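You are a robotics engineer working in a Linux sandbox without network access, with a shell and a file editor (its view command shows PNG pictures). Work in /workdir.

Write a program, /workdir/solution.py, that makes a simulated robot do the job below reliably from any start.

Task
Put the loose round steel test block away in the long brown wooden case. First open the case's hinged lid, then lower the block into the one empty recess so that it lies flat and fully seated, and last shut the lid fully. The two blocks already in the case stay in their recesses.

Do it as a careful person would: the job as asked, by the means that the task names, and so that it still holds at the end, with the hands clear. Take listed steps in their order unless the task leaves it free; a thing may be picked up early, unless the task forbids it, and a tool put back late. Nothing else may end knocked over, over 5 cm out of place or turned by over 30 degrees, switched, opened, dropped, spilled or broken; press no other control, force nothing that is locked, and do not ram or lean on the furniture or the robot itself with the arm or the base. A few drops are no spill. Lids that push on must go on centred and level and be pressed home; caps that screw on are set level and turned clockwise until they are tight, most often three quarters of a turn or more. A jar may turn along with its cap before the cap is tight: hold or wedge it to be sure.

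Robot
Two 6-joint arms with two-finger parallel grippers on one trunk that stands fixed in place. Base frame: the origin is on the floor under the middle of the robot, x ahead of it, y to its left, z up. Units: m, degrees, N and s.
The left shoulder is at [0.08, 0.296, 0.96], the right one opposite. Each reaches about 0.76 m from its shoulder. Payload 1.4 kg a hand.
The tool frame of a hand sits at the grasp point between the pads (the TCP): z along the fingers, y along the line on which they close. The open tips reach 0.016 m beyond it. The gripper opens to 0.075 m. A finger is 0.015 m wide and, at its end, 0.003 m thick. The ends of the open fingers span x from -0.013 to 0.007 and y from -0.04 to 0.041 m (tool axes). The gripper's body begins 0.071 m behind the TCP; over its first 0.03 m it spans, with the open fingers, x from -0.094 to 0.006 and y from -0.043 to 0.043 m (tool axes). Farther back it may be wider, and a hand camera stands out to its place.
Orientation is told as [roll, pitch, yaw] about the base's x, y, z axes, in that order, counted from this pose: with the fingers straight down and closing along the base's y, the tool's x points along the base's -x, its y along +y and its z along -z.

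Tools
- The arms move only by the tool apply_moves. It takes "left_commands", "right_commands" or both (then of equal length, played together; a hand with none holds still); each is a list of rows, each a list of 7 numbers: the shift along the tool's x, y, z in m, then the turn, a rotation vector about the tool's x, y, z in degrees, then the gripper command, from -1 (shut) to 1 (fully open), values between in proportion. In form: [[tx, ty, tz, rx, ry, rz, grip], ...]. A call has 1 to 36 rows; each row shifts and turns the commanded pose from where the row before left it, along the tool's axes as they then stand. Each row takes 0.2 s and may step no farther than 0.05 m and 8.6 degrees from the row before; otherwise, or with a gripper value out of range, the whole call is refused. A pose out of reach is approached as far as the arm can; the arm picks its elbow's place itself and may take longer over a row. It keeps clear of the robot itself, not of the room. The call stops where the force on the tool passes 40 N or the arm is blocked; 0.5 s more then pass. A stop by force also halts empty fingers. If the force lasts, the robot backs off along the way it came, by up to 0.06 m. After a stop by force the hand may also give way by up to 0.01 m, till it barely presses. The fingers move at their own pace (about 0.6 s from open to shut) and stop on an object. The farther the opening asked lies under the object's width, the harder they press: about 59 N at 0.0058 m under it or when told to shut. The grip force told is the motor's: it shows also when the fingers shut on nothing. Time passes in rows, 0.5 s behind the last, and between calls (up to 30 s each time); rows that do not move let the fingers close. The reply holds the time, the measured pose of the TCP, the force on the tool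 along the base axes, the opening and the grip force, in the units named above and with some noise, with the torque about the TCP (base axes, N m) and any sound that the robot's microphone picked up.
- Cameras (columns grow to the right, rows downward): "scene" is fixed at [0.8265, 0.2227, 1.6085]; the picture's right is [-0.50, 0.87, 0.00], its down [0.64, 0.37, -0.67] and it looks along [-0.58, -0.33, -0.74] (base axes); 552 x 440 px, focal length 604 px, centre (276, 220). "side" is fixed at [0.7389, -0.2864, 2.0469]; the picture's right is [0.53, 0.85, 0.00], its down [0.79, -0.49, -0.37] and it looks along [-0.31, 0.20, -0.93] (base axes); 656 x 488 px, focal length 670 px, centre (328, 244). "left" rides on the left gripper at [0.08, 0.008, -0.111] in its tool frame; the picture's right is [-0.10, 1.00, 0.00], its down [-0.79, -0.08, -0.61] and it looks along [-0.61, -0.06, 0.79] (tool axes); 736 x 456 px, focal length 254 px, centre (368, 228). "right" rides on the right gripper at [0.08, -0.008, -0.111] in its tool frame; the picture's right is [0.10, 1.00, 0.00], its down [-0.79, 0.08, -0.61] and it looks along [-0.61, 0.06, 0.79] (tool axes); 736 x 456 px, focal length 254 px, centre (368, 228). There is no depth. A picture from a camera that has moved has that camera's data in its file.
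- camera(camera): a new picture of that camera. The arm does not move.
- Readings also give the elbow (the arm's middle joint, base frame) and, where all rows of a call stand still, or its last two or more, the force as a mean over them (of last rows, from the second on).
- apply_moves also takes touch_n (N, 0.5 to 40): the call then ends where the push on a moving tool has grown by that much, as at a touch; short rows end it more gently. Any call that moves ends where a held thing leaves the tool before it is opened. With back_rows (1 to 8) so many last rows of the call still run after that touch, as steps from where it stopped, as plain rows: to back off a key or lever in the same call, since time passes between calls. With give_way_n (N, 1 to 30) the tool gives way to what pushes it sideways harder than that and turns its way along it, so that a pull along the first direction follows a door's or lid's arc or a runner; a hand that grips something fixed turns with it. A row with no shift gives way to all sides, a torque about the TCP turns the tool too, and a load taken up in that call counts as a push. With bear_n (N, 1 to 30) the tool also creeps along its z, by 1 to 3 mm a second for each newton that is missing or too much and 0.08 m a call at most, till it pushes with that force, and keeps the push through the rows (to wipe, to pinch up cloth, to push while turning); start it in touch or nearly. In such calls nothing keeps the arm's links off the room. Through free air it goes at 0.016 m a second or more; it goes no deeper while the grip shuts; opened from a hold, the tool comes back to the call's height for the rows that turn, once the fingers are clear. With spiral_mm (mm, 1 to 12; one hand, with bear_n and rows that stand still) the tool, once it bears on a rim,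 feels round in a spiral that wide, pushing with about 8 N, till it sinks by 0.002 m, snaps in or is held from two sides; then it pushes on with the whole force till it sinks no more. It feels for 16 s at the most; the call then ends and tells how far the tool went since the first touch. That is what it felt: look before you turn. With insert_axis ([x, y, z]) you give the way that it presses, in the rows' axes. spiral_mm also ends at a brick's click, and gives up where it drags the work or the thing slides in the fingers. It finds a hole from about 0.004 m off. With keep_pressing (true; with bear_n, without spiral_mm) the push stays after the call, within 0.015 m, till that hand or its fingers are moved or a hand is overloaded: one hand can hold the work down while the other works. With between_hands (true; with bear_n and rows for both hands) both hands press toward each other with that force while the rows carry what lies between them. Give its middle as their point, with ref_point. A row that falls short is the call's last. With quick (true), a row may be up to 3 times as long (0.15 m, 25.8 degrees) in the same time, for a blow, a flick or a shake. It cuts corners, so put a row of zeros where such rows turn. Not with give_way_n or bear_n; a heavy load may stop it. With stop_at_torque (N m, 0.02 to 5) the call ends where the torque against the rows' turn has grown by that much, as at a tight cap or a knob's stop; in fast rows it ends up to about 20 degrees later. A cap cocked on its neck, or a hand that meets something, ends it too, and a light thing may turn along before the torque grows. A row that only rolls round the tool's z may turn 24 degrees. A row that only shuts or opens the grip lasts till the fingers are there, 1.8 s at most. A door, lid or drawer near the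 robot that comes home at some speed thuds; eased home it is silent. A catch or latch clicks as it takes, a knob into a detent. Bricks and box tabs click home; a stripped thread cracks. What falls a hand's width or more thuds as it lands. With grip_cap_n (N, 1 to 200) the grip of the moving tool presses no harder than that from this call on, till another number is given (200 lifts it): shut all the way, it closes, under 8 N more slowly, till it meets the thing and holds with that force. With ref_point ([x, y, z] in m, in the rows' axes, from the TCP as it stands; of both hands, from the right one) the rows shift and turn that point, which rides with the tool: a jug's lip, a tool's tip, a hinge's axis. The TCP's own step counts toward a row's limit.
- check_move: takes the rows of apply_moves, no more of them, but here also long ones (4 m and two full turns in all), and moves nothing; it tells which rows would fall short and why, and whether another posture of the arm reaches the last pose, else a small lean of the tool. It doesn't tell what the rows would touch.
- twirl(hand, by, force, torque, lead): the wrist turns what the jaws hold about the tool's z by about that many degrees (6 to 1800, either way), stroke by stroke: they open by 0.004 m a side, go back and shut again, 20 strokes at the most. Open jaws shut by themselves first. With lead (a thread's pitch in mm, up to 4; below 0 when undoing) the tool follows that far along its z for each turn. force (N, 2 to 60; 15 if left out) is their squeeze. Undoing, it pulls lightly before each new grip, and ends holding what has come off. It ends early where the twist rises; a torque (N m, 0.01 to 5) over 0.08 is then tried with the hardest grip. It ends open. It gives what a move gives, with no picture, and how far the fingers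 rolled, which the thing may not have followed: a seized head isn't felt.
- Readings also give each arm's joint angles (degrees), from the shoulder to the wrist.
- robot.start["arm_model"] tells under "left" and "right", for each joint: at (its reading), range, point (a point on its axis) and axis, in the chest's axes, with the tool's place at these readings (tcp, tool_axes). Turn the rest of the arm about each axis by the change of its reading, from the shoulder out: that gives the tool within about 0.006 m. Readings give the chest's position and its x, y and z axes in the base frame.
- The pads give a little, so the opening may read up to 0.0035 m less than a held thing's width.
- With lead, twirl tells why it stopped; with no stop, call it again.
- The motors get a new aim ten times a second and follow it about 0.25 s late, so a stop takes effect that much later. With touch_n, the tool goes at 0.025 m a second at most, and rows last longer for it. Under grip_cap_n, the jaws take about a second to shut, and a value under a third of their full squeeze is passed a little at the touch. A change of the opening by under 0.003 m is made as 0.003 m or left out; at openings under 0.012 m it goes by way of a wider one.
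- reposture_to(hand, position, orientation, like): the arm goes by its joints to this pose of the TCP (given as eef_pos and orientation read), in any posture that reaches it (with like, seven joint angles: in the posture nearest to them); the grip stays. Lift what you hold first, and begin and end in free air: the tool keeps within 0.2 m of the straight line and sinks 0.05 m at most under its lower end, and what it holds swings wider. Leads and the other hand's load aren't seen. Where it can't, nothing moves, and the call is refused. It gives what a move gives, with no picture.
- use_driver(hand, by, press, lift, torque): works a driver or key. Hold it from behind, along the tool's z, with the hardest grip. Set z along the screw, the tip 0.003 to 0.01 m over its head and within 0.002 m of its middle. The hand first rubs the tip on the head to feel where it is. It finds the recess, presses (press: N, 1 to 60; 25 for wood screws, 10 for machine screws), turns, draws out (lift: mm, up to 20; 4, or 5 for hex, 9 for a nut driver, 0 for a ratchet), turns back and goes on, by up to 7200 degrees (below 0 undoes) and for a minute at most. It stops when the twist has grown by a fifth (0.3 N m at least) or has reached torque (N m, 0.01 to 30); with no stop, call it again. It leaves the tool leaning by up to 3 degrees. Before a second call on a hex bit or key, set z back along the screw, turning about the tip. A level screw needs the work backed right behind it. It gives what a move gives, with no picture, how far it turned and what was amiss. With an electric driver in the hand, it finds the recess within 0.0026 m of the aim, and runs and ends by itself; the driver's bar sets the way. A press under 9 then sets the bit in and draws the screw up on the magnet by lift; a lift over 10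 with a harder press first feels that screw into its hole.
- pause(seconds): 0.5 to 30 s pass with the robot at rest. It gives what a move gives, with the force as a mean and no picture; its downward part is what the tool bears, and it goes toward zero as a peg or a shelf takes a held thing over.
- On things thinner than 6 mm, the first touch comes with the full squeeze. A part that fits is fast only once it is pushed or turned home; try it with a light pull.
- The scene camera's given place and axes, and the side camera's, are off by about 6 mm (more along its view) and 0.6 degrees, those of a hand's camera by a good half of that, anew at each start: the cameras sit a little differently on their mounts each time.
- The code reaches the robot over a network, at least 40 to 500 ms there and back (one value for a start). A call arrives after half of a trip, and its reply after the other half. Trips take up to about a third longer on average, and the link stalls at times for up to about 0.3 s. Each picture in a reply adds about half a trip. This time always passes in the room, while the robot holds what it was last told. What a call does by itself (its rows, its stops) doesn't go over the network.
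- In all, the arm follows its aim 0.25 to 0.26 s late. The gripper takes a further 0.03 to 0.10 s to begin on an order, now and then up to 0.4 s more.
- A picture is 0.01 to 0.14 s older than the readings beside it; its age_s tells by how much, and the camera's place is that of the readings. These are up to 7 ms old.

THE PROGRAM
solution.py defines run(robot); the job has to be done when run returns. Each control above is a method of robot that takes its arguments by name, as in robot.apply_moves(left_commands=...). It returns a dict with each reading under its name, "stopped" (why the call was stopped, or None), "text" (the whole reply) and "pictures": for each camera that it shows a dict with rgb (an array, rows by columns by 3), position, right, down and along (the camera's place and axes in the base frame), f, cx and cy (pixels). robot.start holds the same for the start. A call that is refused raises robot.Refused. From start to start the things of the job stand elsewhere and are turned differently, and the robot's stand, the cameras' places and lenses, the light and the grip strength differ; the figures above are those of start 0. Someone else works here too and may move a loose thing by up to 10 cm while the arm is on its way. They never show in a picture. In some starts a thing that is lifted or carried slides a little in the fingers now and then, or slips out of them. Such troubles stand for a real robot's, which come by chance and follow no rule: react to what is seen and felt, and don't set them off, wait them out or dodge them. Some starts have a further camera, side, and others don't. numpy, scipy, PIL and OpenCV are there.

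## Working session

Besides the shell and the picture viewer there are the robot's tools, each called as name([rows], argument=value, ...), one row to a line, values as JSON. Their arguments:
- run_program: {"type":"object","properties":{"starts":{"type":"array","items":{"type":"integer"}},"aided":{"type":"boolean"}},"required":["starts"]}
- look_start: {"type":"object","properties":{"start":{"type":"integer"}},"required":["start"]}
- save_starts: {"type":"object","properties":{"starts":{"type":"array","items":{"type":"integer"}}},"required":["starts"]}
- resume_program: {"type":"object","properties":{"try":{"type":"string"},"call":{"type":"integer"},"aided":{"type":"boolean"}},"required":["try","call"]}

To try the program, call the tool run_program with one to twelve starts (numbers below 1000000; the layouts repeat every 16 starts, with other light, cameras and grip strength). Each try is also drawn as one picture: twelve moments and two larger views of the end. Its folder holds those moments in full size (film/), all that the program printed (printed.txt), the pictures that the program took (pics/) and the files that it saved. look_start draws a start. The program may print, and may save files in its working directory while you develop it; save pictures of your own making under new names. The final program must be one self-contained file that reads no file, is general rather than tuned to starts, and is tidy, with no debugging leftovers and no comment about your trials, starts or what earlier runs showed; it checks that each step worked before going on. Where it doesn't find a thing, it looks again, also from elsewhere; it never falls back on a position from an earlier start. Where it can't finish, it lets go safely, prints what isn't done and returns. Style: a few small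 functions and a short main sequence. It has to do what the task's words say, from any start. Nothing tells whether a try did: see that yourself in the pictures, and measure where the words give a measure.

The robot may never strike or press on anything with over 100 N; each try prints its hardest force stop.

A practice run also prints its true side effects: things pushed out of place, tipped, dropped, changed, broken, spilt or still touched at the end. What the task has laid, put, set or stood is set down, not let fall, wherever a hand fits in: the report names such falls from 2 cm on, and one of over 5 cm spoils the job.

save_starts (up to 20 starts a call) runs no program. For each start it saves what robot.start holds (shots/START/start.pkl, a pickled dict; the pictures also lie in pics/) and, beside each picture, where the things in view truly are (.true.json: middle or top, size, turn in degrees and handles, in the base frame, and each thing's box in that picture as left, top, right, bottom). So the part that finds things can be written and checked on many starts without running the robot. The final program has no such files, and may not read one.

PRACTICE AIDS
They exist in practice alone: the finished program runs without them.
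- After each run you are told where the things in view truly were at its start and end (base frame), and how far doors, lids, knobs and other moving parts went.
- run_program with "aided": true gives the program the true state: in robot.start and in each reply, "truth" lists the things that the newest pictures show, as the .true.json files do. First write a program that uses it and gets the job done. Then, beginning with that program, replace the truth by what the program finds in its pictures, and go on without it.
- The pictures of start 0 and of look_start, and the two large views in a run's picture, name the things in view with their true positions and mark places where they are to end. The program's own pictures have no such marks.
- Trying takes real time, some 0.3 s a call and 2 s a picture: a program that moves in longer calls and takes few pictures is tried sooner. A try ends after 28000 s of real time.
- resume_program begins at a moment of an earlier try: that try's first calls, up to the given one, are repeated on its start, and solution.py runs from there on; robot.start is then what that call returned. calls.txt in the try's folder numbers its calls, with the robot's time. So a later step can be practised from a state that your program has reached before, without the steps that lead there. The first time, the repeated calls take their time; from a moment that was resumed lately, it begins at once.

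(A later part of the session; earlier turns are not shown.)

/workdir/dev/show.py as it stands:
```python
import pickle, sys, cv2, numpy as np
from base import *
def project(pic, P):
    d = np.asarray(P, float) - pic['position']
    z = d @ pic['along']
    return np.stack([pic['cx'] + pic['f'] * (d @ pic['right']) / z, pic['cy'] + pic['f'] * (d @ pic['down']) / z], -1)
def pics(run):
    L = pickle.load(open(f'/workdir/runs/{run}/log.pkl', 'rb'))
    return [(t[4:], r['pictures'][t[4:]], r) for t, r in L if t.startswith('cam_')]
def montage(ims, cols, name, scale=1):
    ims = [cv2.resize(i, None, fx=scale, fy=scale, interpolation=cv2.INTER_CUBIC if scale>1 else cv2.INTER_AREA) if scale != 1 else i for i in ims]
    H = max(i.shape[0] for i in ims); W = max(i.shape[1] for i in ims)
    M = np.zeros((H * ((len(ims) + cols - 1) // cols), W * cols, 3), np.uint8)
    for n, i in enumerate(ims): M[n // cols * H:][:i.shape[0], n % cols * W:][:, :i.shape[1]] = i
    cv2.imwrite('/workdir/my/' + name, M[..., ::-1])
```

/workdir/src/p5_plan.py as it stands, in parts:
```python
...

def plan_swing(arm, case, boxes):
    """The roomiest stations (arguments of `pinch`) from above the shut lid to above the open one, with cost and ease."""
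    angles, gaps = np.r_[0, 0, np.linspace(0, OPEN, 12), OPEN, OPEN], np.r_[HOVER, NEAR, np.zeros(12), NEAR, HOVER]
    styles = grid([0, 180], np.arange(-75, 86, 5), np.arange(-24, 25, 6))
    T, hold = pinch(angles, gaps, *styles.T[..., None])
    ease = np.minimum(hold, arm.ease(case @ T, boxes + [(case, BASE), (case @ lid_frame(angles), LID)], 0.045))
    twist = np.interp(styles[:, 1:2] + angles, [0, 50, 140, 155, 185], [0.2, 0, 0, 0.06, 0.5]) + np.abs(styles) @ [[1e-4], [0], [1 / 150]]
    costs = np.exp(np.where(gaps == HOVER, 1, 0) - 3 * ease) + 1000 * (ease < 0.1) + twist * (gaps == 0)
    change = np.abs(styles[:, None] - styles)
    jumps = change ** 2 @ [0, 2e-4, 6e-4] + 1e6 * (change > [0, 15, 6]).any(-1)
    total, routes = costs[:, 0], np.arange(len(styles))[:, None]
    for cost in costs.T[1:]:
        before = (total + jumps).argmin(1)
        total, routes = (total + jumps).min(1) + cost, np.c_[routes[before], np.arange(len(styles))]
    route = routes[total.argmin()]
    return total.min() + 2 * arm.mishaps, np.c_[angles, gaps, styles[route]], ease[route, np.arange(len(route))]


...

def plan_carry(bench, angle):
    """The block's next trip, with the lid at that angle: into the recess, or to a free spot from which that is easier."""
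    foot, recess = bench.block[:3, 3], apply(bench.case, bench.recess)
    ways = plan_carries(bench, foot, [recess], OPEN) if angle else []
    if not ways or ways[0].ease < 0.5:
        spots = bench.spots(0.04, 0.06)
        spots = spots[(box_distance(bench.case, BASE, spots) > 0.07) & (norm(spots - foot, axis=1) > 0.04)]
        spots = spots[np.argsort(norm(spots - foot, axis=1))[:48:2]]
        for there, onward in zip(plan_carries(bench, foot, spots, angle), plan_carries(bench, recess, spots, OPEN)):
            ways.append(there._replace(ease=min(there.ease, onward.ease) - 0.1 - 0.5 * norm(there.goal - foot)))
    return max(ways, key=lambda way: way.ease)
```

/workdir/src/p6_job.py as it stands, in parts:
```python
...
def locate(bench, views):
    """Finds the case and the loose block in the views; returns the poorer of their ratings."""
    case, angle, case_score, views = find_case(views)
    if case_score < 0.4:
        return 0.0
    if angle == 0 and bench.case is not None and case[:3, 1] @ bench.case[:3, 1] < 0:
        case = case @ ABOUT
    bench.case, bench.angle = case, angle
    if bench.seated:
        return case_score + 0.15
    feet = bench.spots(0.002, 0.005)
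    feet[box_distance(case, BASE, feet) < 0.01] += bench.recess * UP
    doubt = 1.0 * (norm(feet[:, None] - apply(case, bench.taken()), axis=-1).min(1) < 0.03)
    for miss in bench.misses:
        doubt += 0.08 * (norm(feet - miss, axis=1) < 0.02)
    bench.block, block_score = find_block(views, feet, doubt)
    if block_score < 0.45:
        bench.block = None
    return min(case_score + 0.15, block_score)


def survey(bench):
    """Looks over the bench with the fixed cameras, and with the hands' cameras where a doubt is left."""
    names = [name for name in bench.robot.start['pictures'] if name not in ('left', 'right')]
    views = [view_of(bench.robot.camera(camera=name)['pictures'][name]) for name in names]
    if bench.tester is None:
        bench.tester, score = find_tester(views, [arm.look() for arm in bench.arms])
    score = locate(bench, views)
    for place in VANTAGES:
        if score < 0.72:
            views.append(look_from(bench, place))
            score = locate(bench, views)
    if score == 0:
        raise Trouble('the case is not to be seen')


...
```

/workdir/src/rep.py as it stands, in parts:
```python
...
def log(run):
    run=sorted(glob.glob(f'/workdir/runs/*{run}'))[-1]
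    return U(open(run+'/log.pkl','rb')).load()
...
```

run_program(starts=[0,2,3,5,7,10,13,14])

```text
start 0: the program ran to its end; ended at 251 s after 122 calls; force stops 0; side effects: none; picture: runs/019_start0/film.png
truly, at the start (base frame, m): block case lid middle [0.433, -0.206, 0.828], turned to -0.0 degrees (shut 0.0, open 105.0); middle range test block middle [0.406, 0.053, 0.806], turned -10.0 degrees; block case top [0.433, -0.206, 0.807], turned -6.0 degrees; load lever middle [0.466, 0.261, 0.942], turned to -0.0 degrees (shut 0.0, open 60.0); handwheel middle [0.425, 0.4, 1.009], turned to -0.0 degrees (shut -1350.0, open 1560.0); anvil middle [0.428, 0.4, 1.129], slid to -0.0 (shut -0.03, open 0.035); test block case middle [0.433, -0.206, 0.808], turned -6.0 degrees; load dial middle [0.45, 0.272, 1.41], turned to 60.0 degrees (shut -60.0, open 60.0)
truly, at the end (base frame, m): block case lid middle [0.433, -0.206, 0.828], turned to -0.0 degrees (shut 0.0, open 105.0); middle range test block middle [0.436, -0.206, 0.813], turned 49.0 degrees; block case top [0.433, -0.206, 0.807], turned -6.0 degrees; handwheel middle [0.425, 0.4, 1.009], turned to -0.0 degrees (shut -1350.0, open 1560.0); low range test block middle [0.359, -0.199, 0.813], turned -6.0 degrees; load lever middle [0.466, 0.261, 0.942], turned to -0.0 degrees (shut 0.0, open 60.0); anvil middle [0.428, 0.4, 1.129], slid to -0.0 (shut -0.03, open 0.035); test block case middle [0.433, -0.206, 0.808], turned -6.0 degrees; high range test block middle [0.508, -0.213, 0.813], turned -6.0 degrees
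truly, parts that move: block case lid turns from 0 (shut) to 105 (open) degrees: -0 at the start, -0 to 105 on the way, -0 at the end; load lever turns from 0 (shut) to 60 (open) degrees: -0 at the start, -0 to -0 on the way, -0 at the end; handwheel turns from -1350 (shut) to 1560 (open) degrees: -0 at the start, -0 to -0 on the way, -0 at the end; anvil slides from -30 (shut) to 35 (open) mm: -0 at the start, -0 to -0 on the way, -0 at the end; load dial turns from -60 (shut) to 60 (open) degrees: 60 at the start, 60 to 60 on the way, 60 at the end; diamond indenter slides from 0 (shut) to 5 (open) mm: -0 at the start, -0 to -0 on the way, -0 at the end
the block does not show as expected
stopped in row 7 (right hand): the held thing left the tool; the commanded pose is now the measured one
t 250.7

start 2: the program ran to its end; ended at 269 s after 109 calls; force stops 0; side effects: none; picture: runs/019_start2/film.png
truly, at the start (base frame, m): block case lid middle [0.488, -0.13, 0.828], turned to -0.0 degrees (shut 0.0, open 105.0); middle range test block middle [0.581, 0.139, 0.806], turned 115.0 degrees; block case top [0.487, -0.131, 0.807], turned 130.0 degrees; test block case middle [0.487, -0.131, 0.808], turned 130.0 degrees; magnifying glass middle [0.531, -0.346, 0.809], turned -40.0 degrees
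truly, at the end (base frame, m): block case lid middle [0.487, -0.13, 0.828], turned to -0.0 degrees (shut 0.0, open 105.0); middle range test block middle [0.486, -0.132, 0.813], turned -42.0 degrees; block case top [0.487, -0.131, 0.807], turned 130.0 degrees; high range test block middle [0.439, -0.073, 0.813], turned 130.0 degrees; test block case middle [0.487, -0.131, 0.808], turned 130.0 degrees; low range test block middle [0.535, -0.188, 0.813], turned 130.0 degrees; magnifying glass middle [0.531, -0.346, 0.809], turned -40.0 degrees
truly, parts that move: block case lid turns from 0 (shut) to 105 (open) degrees: -0 at the start, -0 to 105 on the way, -0 at the end; load lever turns from 0 (shut) to 60 (open) degrees: -0 at the start, -0 to -0 on the way, -0 at the end; handwheel turns from -1350 (shut) to 1560 (open) degrees: -0 at the start, -0 to -0 on the way, -0 at the end
the case does not show as expected
t 267.4

start 3: the program ran to its end; ended at 170 s after 84 calls; force stops 0; side effects: none; picture: runs/019_start3/film.png
truly, at the start (base frame, m): block case lid middle [0.492, -0.015, 0.828], turned to -0.0 degrees (shut 0.0, open 105.0); middle range test block middle [0.36, -0.046, 0.806], turned 9.0 degrees; block case top [0.492, -0.015, 0.807], turned -103.0 degrees; load lever middle [0.466, 0.161, 0.942], turned to -0.0 degrees (shut 0.0, open 60.0); handwheel middle [0.424, 0.3, 1.009], turned to -0.0 degrees (shut -1350.0, open 1560.0); anvil middle [0.428, 0.3, 1.129], slid to -0.0 (shut -0.03, open 0.035); test block case middle [0.492, -0.015, 0.808], turned -103.0 degrees; load dial middle [0.45, 0.172, 1.41], turned to 60.0 degrees (shut -60.0, open 60.0)
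truly, at the end (base frame, m): block case lid middle [0.492, -0.015, 0.828], turned to -0.0 degrees (shut 0.0, open 105.0); block case top [0.492, -0.015, 0.807], turned -103.0 degrees; handwheel middle [0.424, 0.3, 1.009], turned to -0.0 degrees (shut -1350.0, open 1560.0); anvil middle [0.428, 0.3, 1.129], slid to -0.0 (shut -0.03, open 0.035); load lever middle [0.466, 0.161, 0.942], turned to -0.0 degrees (shut 0.0, open 60.0); test block case middle [0.492, -0.015, 0.808], turned -103.0 degrees
truly, parts that move: block case lid turns from 0 (shut) to 105 (open) degrees: -0 at the start, -0 to 105 on the way, -0 at the end; load lever turns from 0 (shut) to 60 (open) degrees: -0 at the start, -0 to -0 on the way, -0 at the end; handwheel turns from -1350 (shut) to 1560 (open) degrees: -0 at the start, -0 to -0 on the way, -0 at the end; anvil slides from -30 (shut) to 35 (open) mm: -0 at the start, -0 to -0 on the way, -0 at the end; load dial turns from -60 (shut) to 60 (open) degrees: 60 at the start, 60 to 60 on the way, 60 at the end
t 169.8

start 5: the program ran to its end; ended at 227 s after 106 calls; force stops 0; side effects: none; picture: runs/019_start5/film.png
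truly, at the start (base frame, m): block case lid middle [0.631, 0.015, 0.828], turned to -0.0 degrees (shut 0.0, open 105.0); middle range test block middle [0.441, -0.043, 0.806], turned 119.0 degrees; block case top [0.631, 0.015, 0.807], turned -143.0 degrees; load lever middle [0.516, 0.211, 0.942], turned to -0.0 degrees (shut 0.0, open 60.0); handwheel middle [0.475, 0.35, 1.009], turned to -0.0 degrees (shut -1350.0, open 1560.0); anvil middle [0.478, 0.35, 1.129], slid to -0.0 (shut -0.03, open 0.035); hardness tester power switch middle [0.378, 0.293, 1.371], turned to 10.0 degrees (shut -10.0, open 10.0); test block case middle [0.631, 0.015, 0.808], turned -143.0 degrees
truly, at the end (base frame, m): block case lid middle [0.631, 0.015, 0.828], turned to -0.0 degrees (shut 0.0, open 105.0); block case top [0.632, 0.015, 0.807], turned -143.0 degrees; handwheel middle [0.475, 0.35, 1.009], turned to -0.0 degrees (shut -1350.0, open 1560.0); anvil middle [0.478, 0.35, 1.129], slid to -0.0 (shut -0.03, open 0.035); load lever middle [0.516, 0.211, 0.942], turned to -0.0 degrees (shut 0.0, open 60.0); hardness tester power switch middle [0.378, 0.293, 1.371], turned to 10.0 degrees (shut -10.0, open 10.0)
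truly, parts that move: block case lid turns from 0 (shut) to 105 (open) degrees: -0 at the start, -0 to 105 on the way, -0 at the end; load lever turns from 0 (shut) to 60 (open) degrees: -0 at the start, -0 to -0 on the way, -0 at the end; handwheel turns from -1350 (shut) to 1560 (open) degrees: -0 at the start, -0 to -0 on the way, -0 at the end; anvil slides from -30 (shut) to 35 (open) mm: -0 at the start, -0 to -0 on the way, -0 at the end; hardness tester power switch turns from -10 (shut) to 10 (open) degrees: 10 at the start, 10 to 10 on the way, 10 at the end
the fingers missed the block
the block does not show as expected
the block does not show as expected
stopped in row 30 (left hand): the held thing left the tool; the commanded pose is now the measured one
t 227.1

start 7: the program ran to its end; ended at 159 s after 85 calls; force stops 0; side effects: none; picture: runs/019_start7/film.png
truly, at the start (base frame, m): block case lid middle [0.422, -0.196, 0.828], turned to -0.0 degrees (shut 0.0, open 105.0); middle range test block middle [0.409, -0.025, 0.806], turned -176.0 degrees; block case top [0.422, -0.196, 0.807], turned -4.0 degrees; handwheel middle [0.425, 0.35, 1.009], turned to -0.0 degrees (shut -1350.0, open 1560.0); anvil middle [0.428, 0.35, 1.129], slid to -0.0 (shut -0.03, open 0.035); test block case middle [0.422, -0.196, 0.808], turned -4.0 degrees; load lever middle [0.466, 0.211, 0.942], turned to -0.0 degrees (shut 0.0, open 60.0); waste beaker middle [0.485, 0.654, 0.831], turned -140.0 degrees; hardness tester power switch middle [0.328, 0.293, 1.371], turned to 10.0 degrees (shut -10.0, open 10.0); water beaker middle [0.491, 0.716, 0.831], turned -138.0 degrees; bottle cap middle [0.497, 0.77, 0.888], turned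 -98.0 degrees; chrome electrolyte bottle middle [0.497, 0.77, 0.847], turned -98.0 degrees
truly, at the end (base frame, m): block case lid middle [0.422, -0.196, 0.828], turned to -0.0 degrees (shut 0.0, open 105.0); middle range test block middle [0.423, -0.196, 0.813], turned -8.0 degrees; block case top [0.422, -0.196, 0.807], turned -4.0 degrees; handwheel middle [0.425, 0.35, 1.009], turned to -0.0 degrees (shut -1350.0, open 1560.0); anvil middle [0.428, 0.35, 1.129], slid to -0.0 (shut -0.03, open 0.035); load lever middle [0.466, 0.211, 0.942], turned to -0.0 degrees (shut 0.0, open 60.0); test block case middle [0.422, -0.196, 0.808], turned -4.0 degrees; hardness tester power switch middle [0.328, 0.293, 1.371], turned to 10.0 degrees (shut -10.0, open 10.0)
truly, parts that move: block case lid turns from 0 (shut) to 105 (open) degrees: -0 at the start, -0 to 105 on the way, -0 at the end; handwheel turns from -1350 (shut) to 1560 (open) degrees: -0 at the start, -0 to -0 on the way, -0 at the end; anvil slides from -30 (shut) to 35 (open) mm: -0 at the start, -0 to -0 on the way, -0 at the end; load lever turns from 0 (shut) to 60 (open) degrees: -0 at the start, -0 to -0 on the way, -0 at the end; hardness tester power switch turns from -10 (shut) to 10 (open) degrees: 10 at the start, 10 to 10 on the way, 10 at the end
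t 158.5

start 10: the program ran to its end; ended at 65 s after 30 calls; force stops 0; side effects: none; picture: runs/019_start10/film.png
truly, at the start (base frame, m): block case lid middle [0.553, -0.11, 0.828], turned to -0.0 degrees (shut 0.0, open 105.0); middle range test block middle [0.454, 0.065, 0.806], turned -63.0 degrees; block case top [0.553, -0.11, 0.807], turned 25.0 degrees; handwheel middle [0.475, 0.35, 1.009], turned to -0.0 degrees (shut -1350.0, open 1560.0); anvil middle [0.478, 0.35, 1.129], slid to -0.0 (shut -0.03, open 0.035); load lever middle [0.516, 0.211, 0.942], turned to -0.0 degrees (shut 0.0, open 60.0); test block case middle [0.553, -0.11, 0.808], turned 25.0 degrees
truly, at the end (base frame, m): block case lid middle [0.553, -0.11, 0.828], turned to -0.0 degrees (shut 0.0, open 105.0); middle range test block middle [0.454, 0.065, 0.806], turned -63.0 degrees; block case top [0.553, -0.11, 0.807], turned 25.0 degrees; handwheel middle [0.475, 0.35, 1.009], turned to -0.0 degrees (shut -1350.0, open 1560.0); anvil middle [0.478, 0.35, 1.129], slid to -0.0 (shut -0.03, open 0.035); load lever middle [0.516, 0.211, 0.942], turned to -0.0 degrees (shut 0.0, open 60.0); test block case middle [0.553, -0.11, 0.808], turned 25.0 degrees
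truly, parts that move: block case lid turns from 0 (shut) to 105 (open) degrees: -0 at the start, -0 to -0 on the way, -0 at the end; handwheel turns from -1350 (shut) to 1560 (open) degrees: -0 at the start, -0 to -0 on the way, -0 at the end; anvil slides from -30 (shut) to 35 (open) mm: -0 at the start, -0 to -0 on the way, -0 at the end; load lever turns from 0 (shut) to 60 (open) degrees: -0 at the start, -0 to -0 on the way, -0 at the end
no arm can work the lid's tab
no arm can work the lid's tab
no arm can work the lid's tab
no arm can work the lid's tab
no arm can work the lid's tab
no arm can work the lid's tab
no arm can work the lid's tab
no arm can work the lid's tab
no arm can work the lid's tab
no arm can work the lid's tab
no arm can work the lid's tab
no arm can work the lid's tab
Not done
t 10.1

start 13: the program ran to its end; ended at 258 s after 138 calls; force stops 0; side effects: none; picture: runs/019_start13/film.png
truly, at the start (base frame, m): block case lid middle [0.524, -0.083, 0.828], turned to -0.0 degrees (shut 0.0, open 105.0); middle range test block middle [0.431, 0.053, 0.806], turned 9.0 degrees; block case top [0.524, -0.082, 0.807], turned -6.0 degrees; load lever middle [0.466, 0.261, 0.942], turned to -0.0 degrees (shut 0.0, open 60.0); handwheel middle [0.425, 0.4, 1.009], turned to -0.0 degrees (shut -1350.0, open 1560.0); anvil middle [0.428, 0.4, 1.129], slid to -0.0 (shut -0.03, open 0.035); test block case middle [0.524, -0.082, 0.808], turned -6.0 degrees
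truly, at the end (base frame, m): block case lid middle [0.524, -0.082, 0.828], turned to -0.0 degrees (shut 0.0, open 105.0); middle range test block middle [0.526, -0.081, 0.813], turned 157.0 degrees; block case top [0.524, -0.082, 0.807], turned -6.0 degrees; handwheel middle [0.425, 0.4, 1.009], turned to -0.0 degrees (shut -1350.0, open 1560.0); load lever middle [0.466, 0.261, 0.942], turned to -0.0 degrees (shut 0.0, open 60.0); test block case middle [0.524, -0.082, 0.808], turned -6.0 degrees
truly, parts that move: block case lid turns from 0 (shut) to 105 (open) degrees: -0 at the start, -0 to 105 on the way, -0 at the end; load lever turns from 0 (shut) to 60 (open) degrees: -0 at the start, -0 to -0 on the way, -0 at the end; handwheel turns from -1350 (shut) to 1560 (open) degrees: -0 at the start, -0 to -0 on the way, -0 at the end; anvil slides from -30 (shut) to 35 (open) mm: -0 at the start, -0 to -0 on the way, -0 at the end; diamond indenter slides from 0 (shut) to 5 (open) mm: -0 at the start, -0 to -0 on the way, -0 at the end
stopped in row 1 (right hand): the held thing left the tool; the commanded pose is now the measured one
t 257.6

start 14: the program ran to its end; ended at 204 s after 98 calls; force stops 0; side effects: none; picture: runs/019_start14/film.png
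truly, at the start (base frame, m): block case lid middle [0.507, -0.049, 0.828], turned to -0.0 degrees (shut 0.0, open 105.0); middle range test block middle [0.442, 0.158, 0.806], turned -87.0 degrees; block case top [0.507, -0.049, 0.807], turned 177.0 degrees; load lever middle [0.516, 0.311, 0.942], turned to -0.0 degrees (shut 0.0, open 60.0); handwheel middle [0.475, 0.45, 1.009], turned to -0.0 degrees (shut -1350.0, open 1560.0); test block case middle [0.507, -0.049, 0.808], turned 177.0 degrees; anvil middle [0.478, 0.45, 1.129], slid to -0.0 (shut -0.03, open 0.035)
truly, at the end (base frame, m): block case lid middle [0.507, -0.049, 0.828], turned to -0.0 degrees (shut 0.0, open 105.0); block case top [0.507, -0.049, 0.807], turned 177.0 degrees; handwheel middle [0.475, 0.45, 1.009], turned to -0.0 degrees (shut -1350.0, open 1560.0); load lever middle [0.516, 0.311, 0.942], turned to -0.0 degrees (shut 0.0, open 60.0); anvil middle [0.478, 0.45, 1.129], slid to -0.0 (shut -0.03, open 0.035); test block case middle [0.507, -0.049, 0.808], turned 177.0 degrees
truly, parts that move: block case lid turns from 0 (shut) to 105 (open) degrees: -0 at the start, -0 to 105 on the way, -0 at the end; load lever turns from 0 (shut) to 60 (open) degrees: -0 at the start, -0 to -0 on the way, -0 at the end; handwheel turns from -1350 (shut) to 1560 (open) degrees: -0 at the start, -0 to -0 on the way, -0 at the end; anvil slides from -30 (shut) to 35 (open) mm: -0 at the start, -0 to -0 on the way, -0 at the end
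t 203.8
```

```bash
cd /workdir/src; cat > brief.py <<'E'
import sys,re,glob; from rep import *
for run in sorted(glob.glob(f'/workdir/runs/{sys.argv[1]}_start*'),key=lambda p:int(p.split('start')[1])):
    out=[]; n=-1
    for k,r in log(run.split('/')[-1]):
        if k.startswith('cam_'): n+=1
        if k=='fit' and r['share']<(0.55 if r['kind']=='case' else 0.75) and r['slack']!=(0.005,0.3): out.append(f"#{n}{r['kind'][0]}{r['share']:.2f}")
        if k!='note': continue
        if r.startswith('seated'): out.append(f'#{n} '+re.sub(r'\s+',' ',r[7:]))
        elif r.startswith('TROUBLE'): out.append(f'#{n} T:'+('LEFT' if 'left the tool' in r else r[8:40]))
        elif r.startswith('plan_carry'): w=r.split(); out.append(f'carry {w[1][0]} {w[2]} t{w[-1]}'+(' relay' if '800.' in r.split(']')[0][-6:] else ''))
        elif r.startswith('plan_swing') and 'S' in sys.argv: out.append(r[11:])
        elif r.startswith('find_block') and float(r.split()[-1])<0.72: out.append('blk'+r.split()[-1])
        elif r.startswith('find_tester'): out.append('tst'+r.split()[-1])
        elif '!!' in r: out+= [f'#{n}'+w for w in ('thud','reach','leant','force') if w in r]
    print(run.split('start')[1],':',' | '.join(out))
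E
python3 brief.py 019; python3 rep.py 019_start10 q | head -8
```

```text
0 : tst0.49 | carry r 0.92 t40 | carry r 0.92 t40 | #10b0.13 | #10 T:the block does not show as expec | carry r 0.92 t40 | #14 T:LEFT | carry r 0.92 t40 | #21 True [ 2.1 -0.3 0. ]
2 : tst0.61 | carry l 0.48 t45 | carry l 0.47 t50 | #12reach | #12reach | #13c0.26 | #13 T:the case does not show as expect | carry r 0.8 t0 | #19c0.52 | #20 True [-2.4 1.4 0. ] | #25thud
3 : tst0.64 | carry r 0.92 t40 | carry r 0.92 t40 | #13 True [-0.1 -2. 0. ] | #18thud
5 : tst0.73 | carry l 0.86 t45 | carry l 0.86 t45 | #9b0.74 | #10b0.67 | #10 T:the fingers missed the block | carry l 0.86 t45 | #13b0.39 | #13 T:the block does not show as expec | carry l 0.86 t45 | #16b0.41 | #16 T:the block does not show as expec | carry l 0.86 t45 | #22c0.54 | #23 True [ 0.5 -0.8 0. ] | #28thud | #28 T:LEFT
7 : tst0.61 | carry r 0.81 t0 | carry r 0.82 t0 | #13 True [ 0.3 -0.5 0. ] | #18thud
10 : tst0.77 | carry r 0.92 t40 | #3 T:no arm can work the lid's tab | carry r 0.92 t40 | #5 T:no arm can work the lid's tab | carry r 0.92 t40 | #7 T:no arm can work the lid's tab | carry r 0.92 t40 | #9 T:no arm can work the lid's tab | carry r 0.92 t40 | #11 T:no arm can work the lid's tab | carry r 0.92 t40 | #13 T:no arm can work the lid's tab | carry r 0.92 t40 | #15 T:no arm can work the lid's tab | carry r 0.92 t40 | #17 T:no arm can work the lid's tab | carry r 0.92 t40 | #19 T:no arm can work the lid's tab | carry r 0.92 t40 | #21 T:no arm can work the lid's tab | carry r 0.92 t40 | #23 T:no arm can work the lid's tab | carry r 0.92 t40 | #25 T:no arm can work the lid's tab
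13 : tst0.53 | carry l 0.61 t45 relay | carry l 0.61 t45 relay | carry r 0.92 t40 | #17 True [1.3 0.6 0. ] | #22 T:LEFT | #27thud
14 : tst0.46 | carry l 0.91 t45 | carry l 0.91 t45 | #13 True [ 0.4 -0.3 0. ] | #20thud
find_tester [534.7 233.3  -0.2] 0.77
brass 19 0.21
brass 19 0.19
brass 19 0.05
brass 19 0.05
find_case [ 539.2 -114.    23.8] 0.0 0.89
find_block [443.1  62.6   0. ] 0.8
plan_carry right 0.92 [ 539.2 -114.   807. ] tilt 40
```

```bash
cd /workdir/src; python3 rep.py 019_start5 q 9 10 13 16 19 20 | sed -n '/fit#9/,/fit#21/p' | grep -E "fit|find_b|grip"
```

```text
 fit#9 block 0.74 n96 [17.7 -0.8 33.3] [-0.2 -3.4 -0. ]
 fit#10 block 0.67 n96 [2.9 1.5 0.6] [-0.1  0.4  0. ]
  grip 0.0 38.8
  grip 0.0497 0.1
find_block [ 440.  -140.2    0. ] 0.97
  grip 0.0749 0.0
 fit#13 block 0.39 n96 [24.6 10.6 28. ] [0.7 1.2 0. ]
find_block [ 440.  -140.2    0. ] 0.89
  grip 0.0749 0.1
 fit#16 block 0.41 n96 [26.  15.2 29.1] [0.2 1.3 0.1]
find_block [ 440.  -140.2    0. ] 0.81
  grip 0.0749 0.0
 fit#19 block 0.95 n96 [-34.5 -10.7 -27.1] [-1.1  4.2 -0.1]
 fit#20 block 0.97 n96 [-0.1 -2.5 -0.3] [-0.3  0.5 -0. ]
  grip 0.0626 53.6
 fit#21 case 0.63 n416 [ 8.3 11.6 -1. ] [ 2.  -1.5  1.9]
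```

View /workdir/my/rep.png

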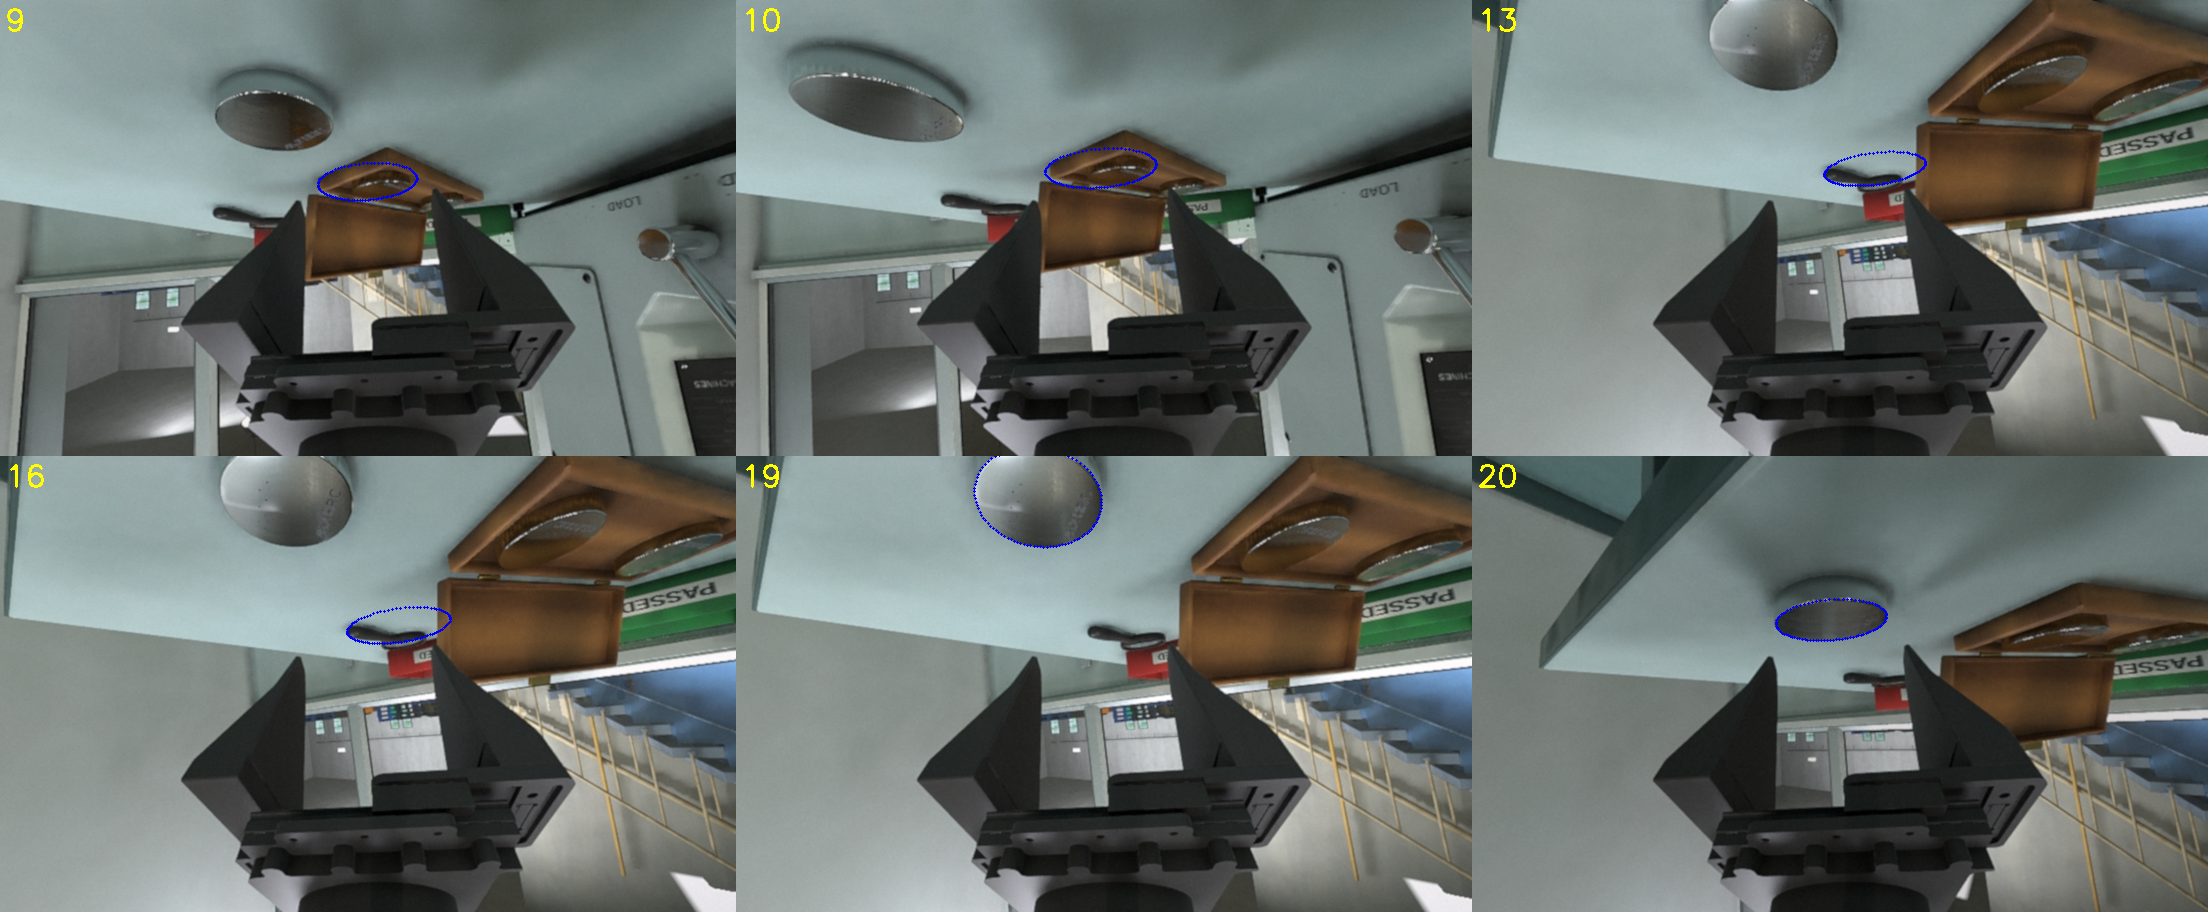

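```bash
cd /workdir/src; ls -la; wc -l p*.py dbg.py; cat build.sh; cat p0_head.py p1_chain.py
```

```text
total 216
drwxr-xr-x 2 agent agent 4096 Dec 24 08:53 .
drwxr-xr-x 9 agent agent 4096 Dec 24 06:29 ..
-rw-r--r-- 1 agent agent 1169 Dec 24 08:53 brief.py
-rw-r--r-- 1 agent agent  257 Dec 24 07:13 build.sh
-rw-r--r-- 1 agent agent 1150 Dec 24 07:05 common.py
-rw-r--r-- 1 agent agent  266 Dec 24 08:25 data.py
-rw-r--r-- 1 agent agent 3102 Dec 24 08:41 dbg.py
-rw-r--r-- 1 agent agent  730 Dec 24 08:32 fits.py
-rw-r--r-- 1 agent agent  798 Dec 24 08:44 o1.txt
-rw-r--r-- 1 agent agent  966 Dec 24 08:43 o2.txt
-rw-r--r-- 1 agent agent 4324 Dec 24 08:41 p0_head.py
-rw-r--r-- 1 agent agent 4607 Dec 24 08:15 p1_chain.py
-rw-r--r-- 1 agent agent 7472 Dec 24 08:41 p2_find.py
-rw-r--r-- 1 agent agent 5688 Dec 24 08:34 p3_fit.py
-rw-r--r-- 1 agent agent 5065 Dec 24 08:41 p4_arm.py
-rw-r--r-- 1 agent agent 5428 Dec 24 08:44 p5_plan.py
-rw-r--r-- 1 agent agent 9406 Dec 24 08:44 p6_job.py
-rw-r--r-- 1 agent agent 1268 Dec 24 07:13 rep.py
-rw-r--r-- 1 agent agent  874 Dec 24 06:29 t_balls.py
-rw-r--r-- 1 agent agent 1448 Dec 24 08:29 t_blk.py
-rw-r--r-- 1 agent agent  983 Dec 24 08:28 t_blk2.py
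-rw-r--r-- 1 agent agent 1461 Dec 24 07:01 t_block.py
-rw-r--r-- 1 agent agent  339 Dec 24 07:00 t_block2.py
-rw-r--r-- 1 agent agent  746 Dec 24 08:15 t_carry.py
-rw-r--r-- 1 agent agent 1431 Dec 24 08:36 t_case.py
-rw-r--r-- 1 agent agent  734 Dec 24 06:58 t_find.py
-rw-r--r-- 1 agent agent 1154 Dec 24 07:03 t_fing.py
-rw-r--r-- 1 agent agent 1130 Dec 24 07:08 t_fit.py
-rw-r--r-- 1 agent agent 1161 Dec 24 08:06 t_lev.py
-rw-r--r-- 1 agent agent  917 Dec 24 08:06 t_lev2.py
-rw-r--r-- 1 agent agent  235 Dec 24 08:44 t_m.py
-rw-r--r-- 1 agent agent  859 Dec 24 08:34 t_m2.py
-rw-r--r-- 1 agent agent  920 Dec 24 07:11 t_p10.py
-rw-r--r-- 1 agent agent 1402 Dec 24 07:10 t_plan.py
-rw-r--r-- 1 agent agent  808 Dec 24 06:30 t_plan2.py
-rw-r--r-- 1 agent agent  791 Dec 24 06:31 t_plan3.py
-rw-r--r-- 1 agent agent 1081 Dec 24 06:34 t_plan4.py
-rw-r--r-- 1 agent agent 1056 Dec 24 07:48 t_play.py
-rw-r--r-- 1 agent agent  623 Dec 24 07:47 t_rng.py
-rw-r--r-- 1 agent agent  523 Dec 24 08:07 t_sw.py
-rw-r--r-- 1 agent agent 1077 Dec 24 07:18 t_tab.py
-rw-r--r-- 1 agent agent  391 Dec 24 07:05 t_tester.py
-rw-r--r-- 1 agent agent  603 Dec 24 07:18 t_track.py
-rw-r--r-- 1 agent agent  324 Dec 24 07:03 x_collect.py
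-rw-r--r-- 1 agent agent 1774 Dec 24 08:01 x_swing.py
-rw-r--r-- 1 agent agent  606 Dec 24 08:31 zoom.py
  117 p0_head.py
   80 p1_chain.py
  142 p2_find.py
  107 p3_fit.py
  104 p4_arm.py
   89 p5_plan.py
  230 p6_job.py
   59 dbg.py
  928 total
cd /workdir/src; cat p[0-9]_*.py dbg.py > ../solution.py; [ "$1" = noside ] && sed -i 's/^NOSIDE = False/NOSIDE = True/' ../solution.py; python3 -m pyflakes ../solution.py 2>/dev/null; python3 -c "import sys; sys.path.insert(0,'/workdir'); import solution"
"""Open the wooden case, seat the loose test block in it and shut the lid.

Poses are 4x4 matrices; lengths are in metres and angles in degrees. The case's frame
lies on the bench under its middle, with x along the case and y toward the hinge.
"""
from collections import namedtuple

import cv2
import numpy as np
from numpy.linalg import inv, norm
from scipy.spatial import ConvexHull
from scipy.spatial.transform import Rotation

BENCH = 0.8
UP = np.array([0.0, 0.0, 1.0])

# The case and the block.
BASE = np.array([[-0.125, -0.048, 0.0], [0.125, 0.048, 0.016]])
LID = np.array([[-0.125, -0.048, 0.016], [0.125, 0.048, 0.0325]])
WALLS = np.array([[-0.122, -0.045, -1.0], [0.122, 0.045, 1.0]])
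LABEL = np.array([[-0.06, -0.015, 0.0324], [0.06, 0.015, 0.0325]])
HINGE = np.array([0.0, 0.049, 0.016])
TAB = np.array([0.0, -0.055, 0.022])
TAB_WIDTH, OPEN = 0.03, 105.0
RECESSES = np.array([[0.0, 0.0, 0.007], [-0.075, 0.0, 0.007], [0.075, 0.0, 0.007]])
RADIUS, FACE, THICK = 0.032, 0.0315, 0.012

# Boxes round the hardness tester (from its lever's pivot) and round the robot's trunk.
LEVER = np.linspace([0.0, -0.03, 0.9], [-0.065, -0.03, 1.012], 6)
TESTER = [([-0.178, 0, 0.8], [0.36, 0.23, 0.95]), ([0.07, 0, 0.8], [0.36, 0.23, 1.5]),
          ([-0.13, -0.01, 1.24], [0.36, 0.23, 1.5]), ([-0.16, 0.017, 0.9], [0.04, 0.213, 1.012]),
          ([-0.163, 0.103, 1.0], [-0.139, 0.127, 1.085]), ([-0.1, 0.077, 1.0], [-0.024, 0.153, 1.3]),
          ([-0.2, -0.66, 0.0], [1.0, 1.0, BENCH]), *zip(LEVER - 0.014, LEVER + 0.014)]
TRUNK = [([-0.1, -0.45, 0.0], [0.145, 0.45, 0.89]), ([-0.08, -0.04, 0.8], [0.0, 0.04, 2.0])]
PARKED = ([-0.25, -0.09, -0.14], [0.14, 0.09, 0.4])

# The hand.
SPAN = 0.075
PAD, TIP = np.array([-0.001, 0.0, 0.009]), np.array([0.0, 0.0, 0.015])
FINGERTIP = np.array([[-0.013, 0, 0.005], [-0.008, 0, 0.016], [0.007, 0, 0.016], [0.007, 0, 0.002]])
DOWN = np.diag([-1.0, 1.0, -1.0])
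FINGER = [(0.0143, -0.004, 0.003), (-0.0035, -0.022, 0.006), (-0.046, -0.07, 0.027), (-0.06, -0.094, 0.027)]
PALM = np.array([[-0.094, -0.045, -0.11], [0.01, 0.045, -0.05]])
PLAY = np.array([0.16, 0.78, 0.42, 0.38, 0.27, 0.25])  # half the dead band that friction gives each joint

VANTAGES = np.array([[0.33, 0.03, 1.03], [0.33, -0.2, 1.03]])
HOVER, LIFT, NEAR, ROOMY = 0.06, 0.04, 0.018, 0.4
ROUGH, FINE = (0.012, 3.5), (0.004, 1.2)  # how far a pose may be off before and after a first close look


class Trouble(Exception):
    """A step cannot be done as things stand."""


# ---------------------------------------------------------------- geometry

def unit(v):
    return v / norm(v, axis=-1, keepdims=True)


def dot(a, b):
    return np.sum(a * b, axis=-1)


def vector(*parts):
    return np.stack(np.broadcast_arrays(*parts), -1).astype(float)


def grid(*axes):
    return vector(*np.ix_(*axes)).reshape(-1, len(axes))


def spin(rotvec):
    flat = Rotation.from_rotvec(np.reshape(rotvec, (-1, 3)), degrees=True).as_matrix()
    return flat.reshape(np.shape(rotvec) + (3,))


def rotvec(T):
    return Rotation.from_matrix(T[:3, :3]).as_rotvec(degrees=True)


def turn(x=0.0, y=0.0, z=0.0):
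    return spin(vector(0, 0, z)) @ spin(vector(0, y, 0)) @ spin(vector(x, 0, 0))


def frame(R=np.eye(3), at=np.zeros(3), anchor=np.zeros(3)):
    """The pose with axes R whose own point `anchor` lies at `at`."""
    origin = at - np.einsum('...ij,...j', R, anchor)
    T = np.tile(np.eye(4), origin.shape[:-1] + (1, 1)) if origin.ndim > 1 else np.eye(4)
    T[..., :3, :3], T[..., :3, 3] = R, origin
    return T


def apply(T, points):
    points = np.asarray(points, float)
    moved = np.atleast_2d(points) @ np.swapaxes(T[..., :3, :3], -1, -2) + T[..., None, :3, 3]
    return moved[..., 0, :] if points.ndim == 1 else moved


def on_bench(x, y, yaw=0.0, height=BENCH):
    return frame(turn(z=yaw), vector(x, y, height))


def lid_frame(angle):
    return frame(turn(x=-np.asarray(angle)), HINGE, HINGE)


ABOUT = on_bench(0, 0, 180, 0)
ON_TAB = grid(np.linspace(-0.012, 0.012, 5), [-0.05, -0.054, -0.058], [0.022])
ON_HINGES = grid([-0.081, -0.069, 0.069, 0.081], [0.05], [0.016])


def box_distance(T, box, points):
    low, high = np.asarray(box)
    beyond = np.abs(apply(inv(T), points) - (low + high) / 2) - (high - low) / 2
    return norm(np.maximum(beyond, 0), axis=-1) + np.minimum(beyond.max(-1), 0)


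# ---------------------------------------------------------------- the arms

class Chain:
    """Closed-form kinematics and the outer shape of one arm."""

    def __init__(self, start, side):
        model, used = start['arm_model'][side], [0, 1, 3, 4, 5, 6]
        chest = frame(np.array(start['chest axes']).T, np.array(start['chest position']))
        self.at = np.array(model['at'])[used]
        self.low, self.high = np.array(model['range'])[used].T
        self.point = P = apply(chest, np.array(model['point'])[used])
        self.axis = A = unit(np.array(model['axis'])[used] @ chest[:3, :3].T)
        self.rest = chest @ frame(spin(rotvec(np.array(model['tool_axes']).T)), np.array(model['tcp']))
        wrist, ahead = P[5] + A[5] * dot(P[4] - P[5], A[5]), np.cross(A[1], UP)
        self.wrist = apply(inv(self.rest), wrist)
        self.shoulder = dot(P[1] - P[0], ahead)
        self.upper, self.fore = norm(P[2] - P[1]), norm(P[3] - P[2])
        self.neck = np.array([A[4], np.cross(A[4], A[1])]) @ (P[3] - wrist) * np.sign(A[4] @ ahead)
        self.sign = np.sign([A[0][2], 1, 1, 1, A[4] @ ahead, -A[5] @ self.rest[:3, 2]])
        self.zero = self.posture(self.rest)[0]

    def posture(self, T):
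        """Raw joint angles for tool poses T, and points along the arm."""
        wrist, x, z = apply(T, self.wrist), T[..., :3, 0], T[..., :3, 2]
        ahead = unit((wrist - self.point[0]) * [1, 1, 0])
        across = np.cross(UP, ahead)
        roll = unit(np.cross(z, across))
        knuckle = wrist + self.neck[0] * roll + self.neck[1] * np.cross(roll, across)
        shoulder = np.r_[self.point[0, :2], self.point[1, 2]] + self.shoulder * ahead

        def dip(v):
            return np.arctan2(-v[..., 2], dot(v, ahead))

        span = norm(knuckle - shoulder, axis=-1)
        bend = (span ** 2 + self.upper ** 2 - self.fore ** 2) / (2 * span * self.upper)
        lift = dip(knuckle - shoulder) - np.arccos(np.clip(bend, -1, 1))
        elbow = shoulder + self.upper * (np.cos(lift)[..., None] * ahead - np.sin(lift)[..., None] * UP)
        fore = dip(knuckle - elbow)
        raw = vector(np.arctan2(ahead[..., 1], ahead[..., 0]), lift, fore - lift, dip(roll) - fore,
                     np.arcsin(np.clip(dot(z, across), -1, 1)),
                     np.arctan2(dot(np.cross(roll, x), z), -dot(roll, x)))
        points = [*np.linspace(elbow, knuckle, 6), knuckle + 0.05 * roll, wrist + 0.04 * roll, wrist + 0.07 * roll]
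        return np.degrees(raw), np.stack(points, -2)

    def joints(self, T):
        q = self.at + self.sign * (self.posture(T)[0] - self.zero)
        middle = (self.low + self.high) / 2
        return middle + (q - middle + 180) % 360 - 180

    def pose(self, q):
        T = np.eye(4)
        for axis, point, angle in zip(self.axis, self.point, (q - self.at).T):
            T = T @ frame(spin(np.multiply.outer(angle, axis)), point, point)
        return T @ self.rest

    def balls(self, T, opening):
        """Centres and radii of balls that fill the hand and forearm."""
        finger = [(0.003, -0.004, 0.001), (-0.02, -0.004, 0.001), (0, -0.014, 0.006), (-0.028, -0.014, 0.006),
                  (-0.004, -0.029, 0.01), (-0.04, -0.029, 0.01)] + [(x, -0.049, 0.015) for x in (-0.009, -0.044, -0.079)]
        hand = [(x, side * (opening / 2 + r), z, r) for x, z, r in finger for side in (-1, 1)]
        hand += [(x, y, -0.072, 0.017) for x, y in grid([-0.009, -0.044, -0.079], [-0.03, 0, 0.03])]
        hand += [(-0.044, 0, z, 0.031) for z in (-0.11, -0.14, -0.17)]
        hand = np.array(hand + [(0.085, 0, -0.116, 0.02), (0.05, 0, -0.112, 0.012), (0.015, 0, -0.11, 0.012)])
        arm = self.posture(T)[1]
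        return np.concatenate([apply(T, hand[:, :3]), arm], -2), np.r_[hand[:, 3], np.full(arm.shape[-2], 0.038)]

    def ease(self, T, boxes, opening=SPAN, passing=False):
        """How freely poses T can be taken: 0 at a contact or a joint's limit, 1 with room to spare."""
        centres, radii = self.balls(T, opening)
        pad = apply(T, PAD)[..., None, :]
        if passing:
            centres, radii = np.concatenate([centres, pad + ring(0.024, -0.003, 6)], -2), np.r_[radii, [0.012] * 6]
        wanted = np.clip(0.15 * norm(centres - pad, axis=-1), 0.025 * passing, 0.025)
        q = self.joints(T)
        bend = np.abs(self.posture(T)[0][..., 2])
        ease = np.minimum(np.minimum(q - self.low, self.high - q).min(-1) / 8, (bend - 12) / 25)
        for place, box in boxes:
            ease = np.minimum(ease, ((box_distance(place, box, centres) - radii) / wanted).min(-1))
        return ease
```

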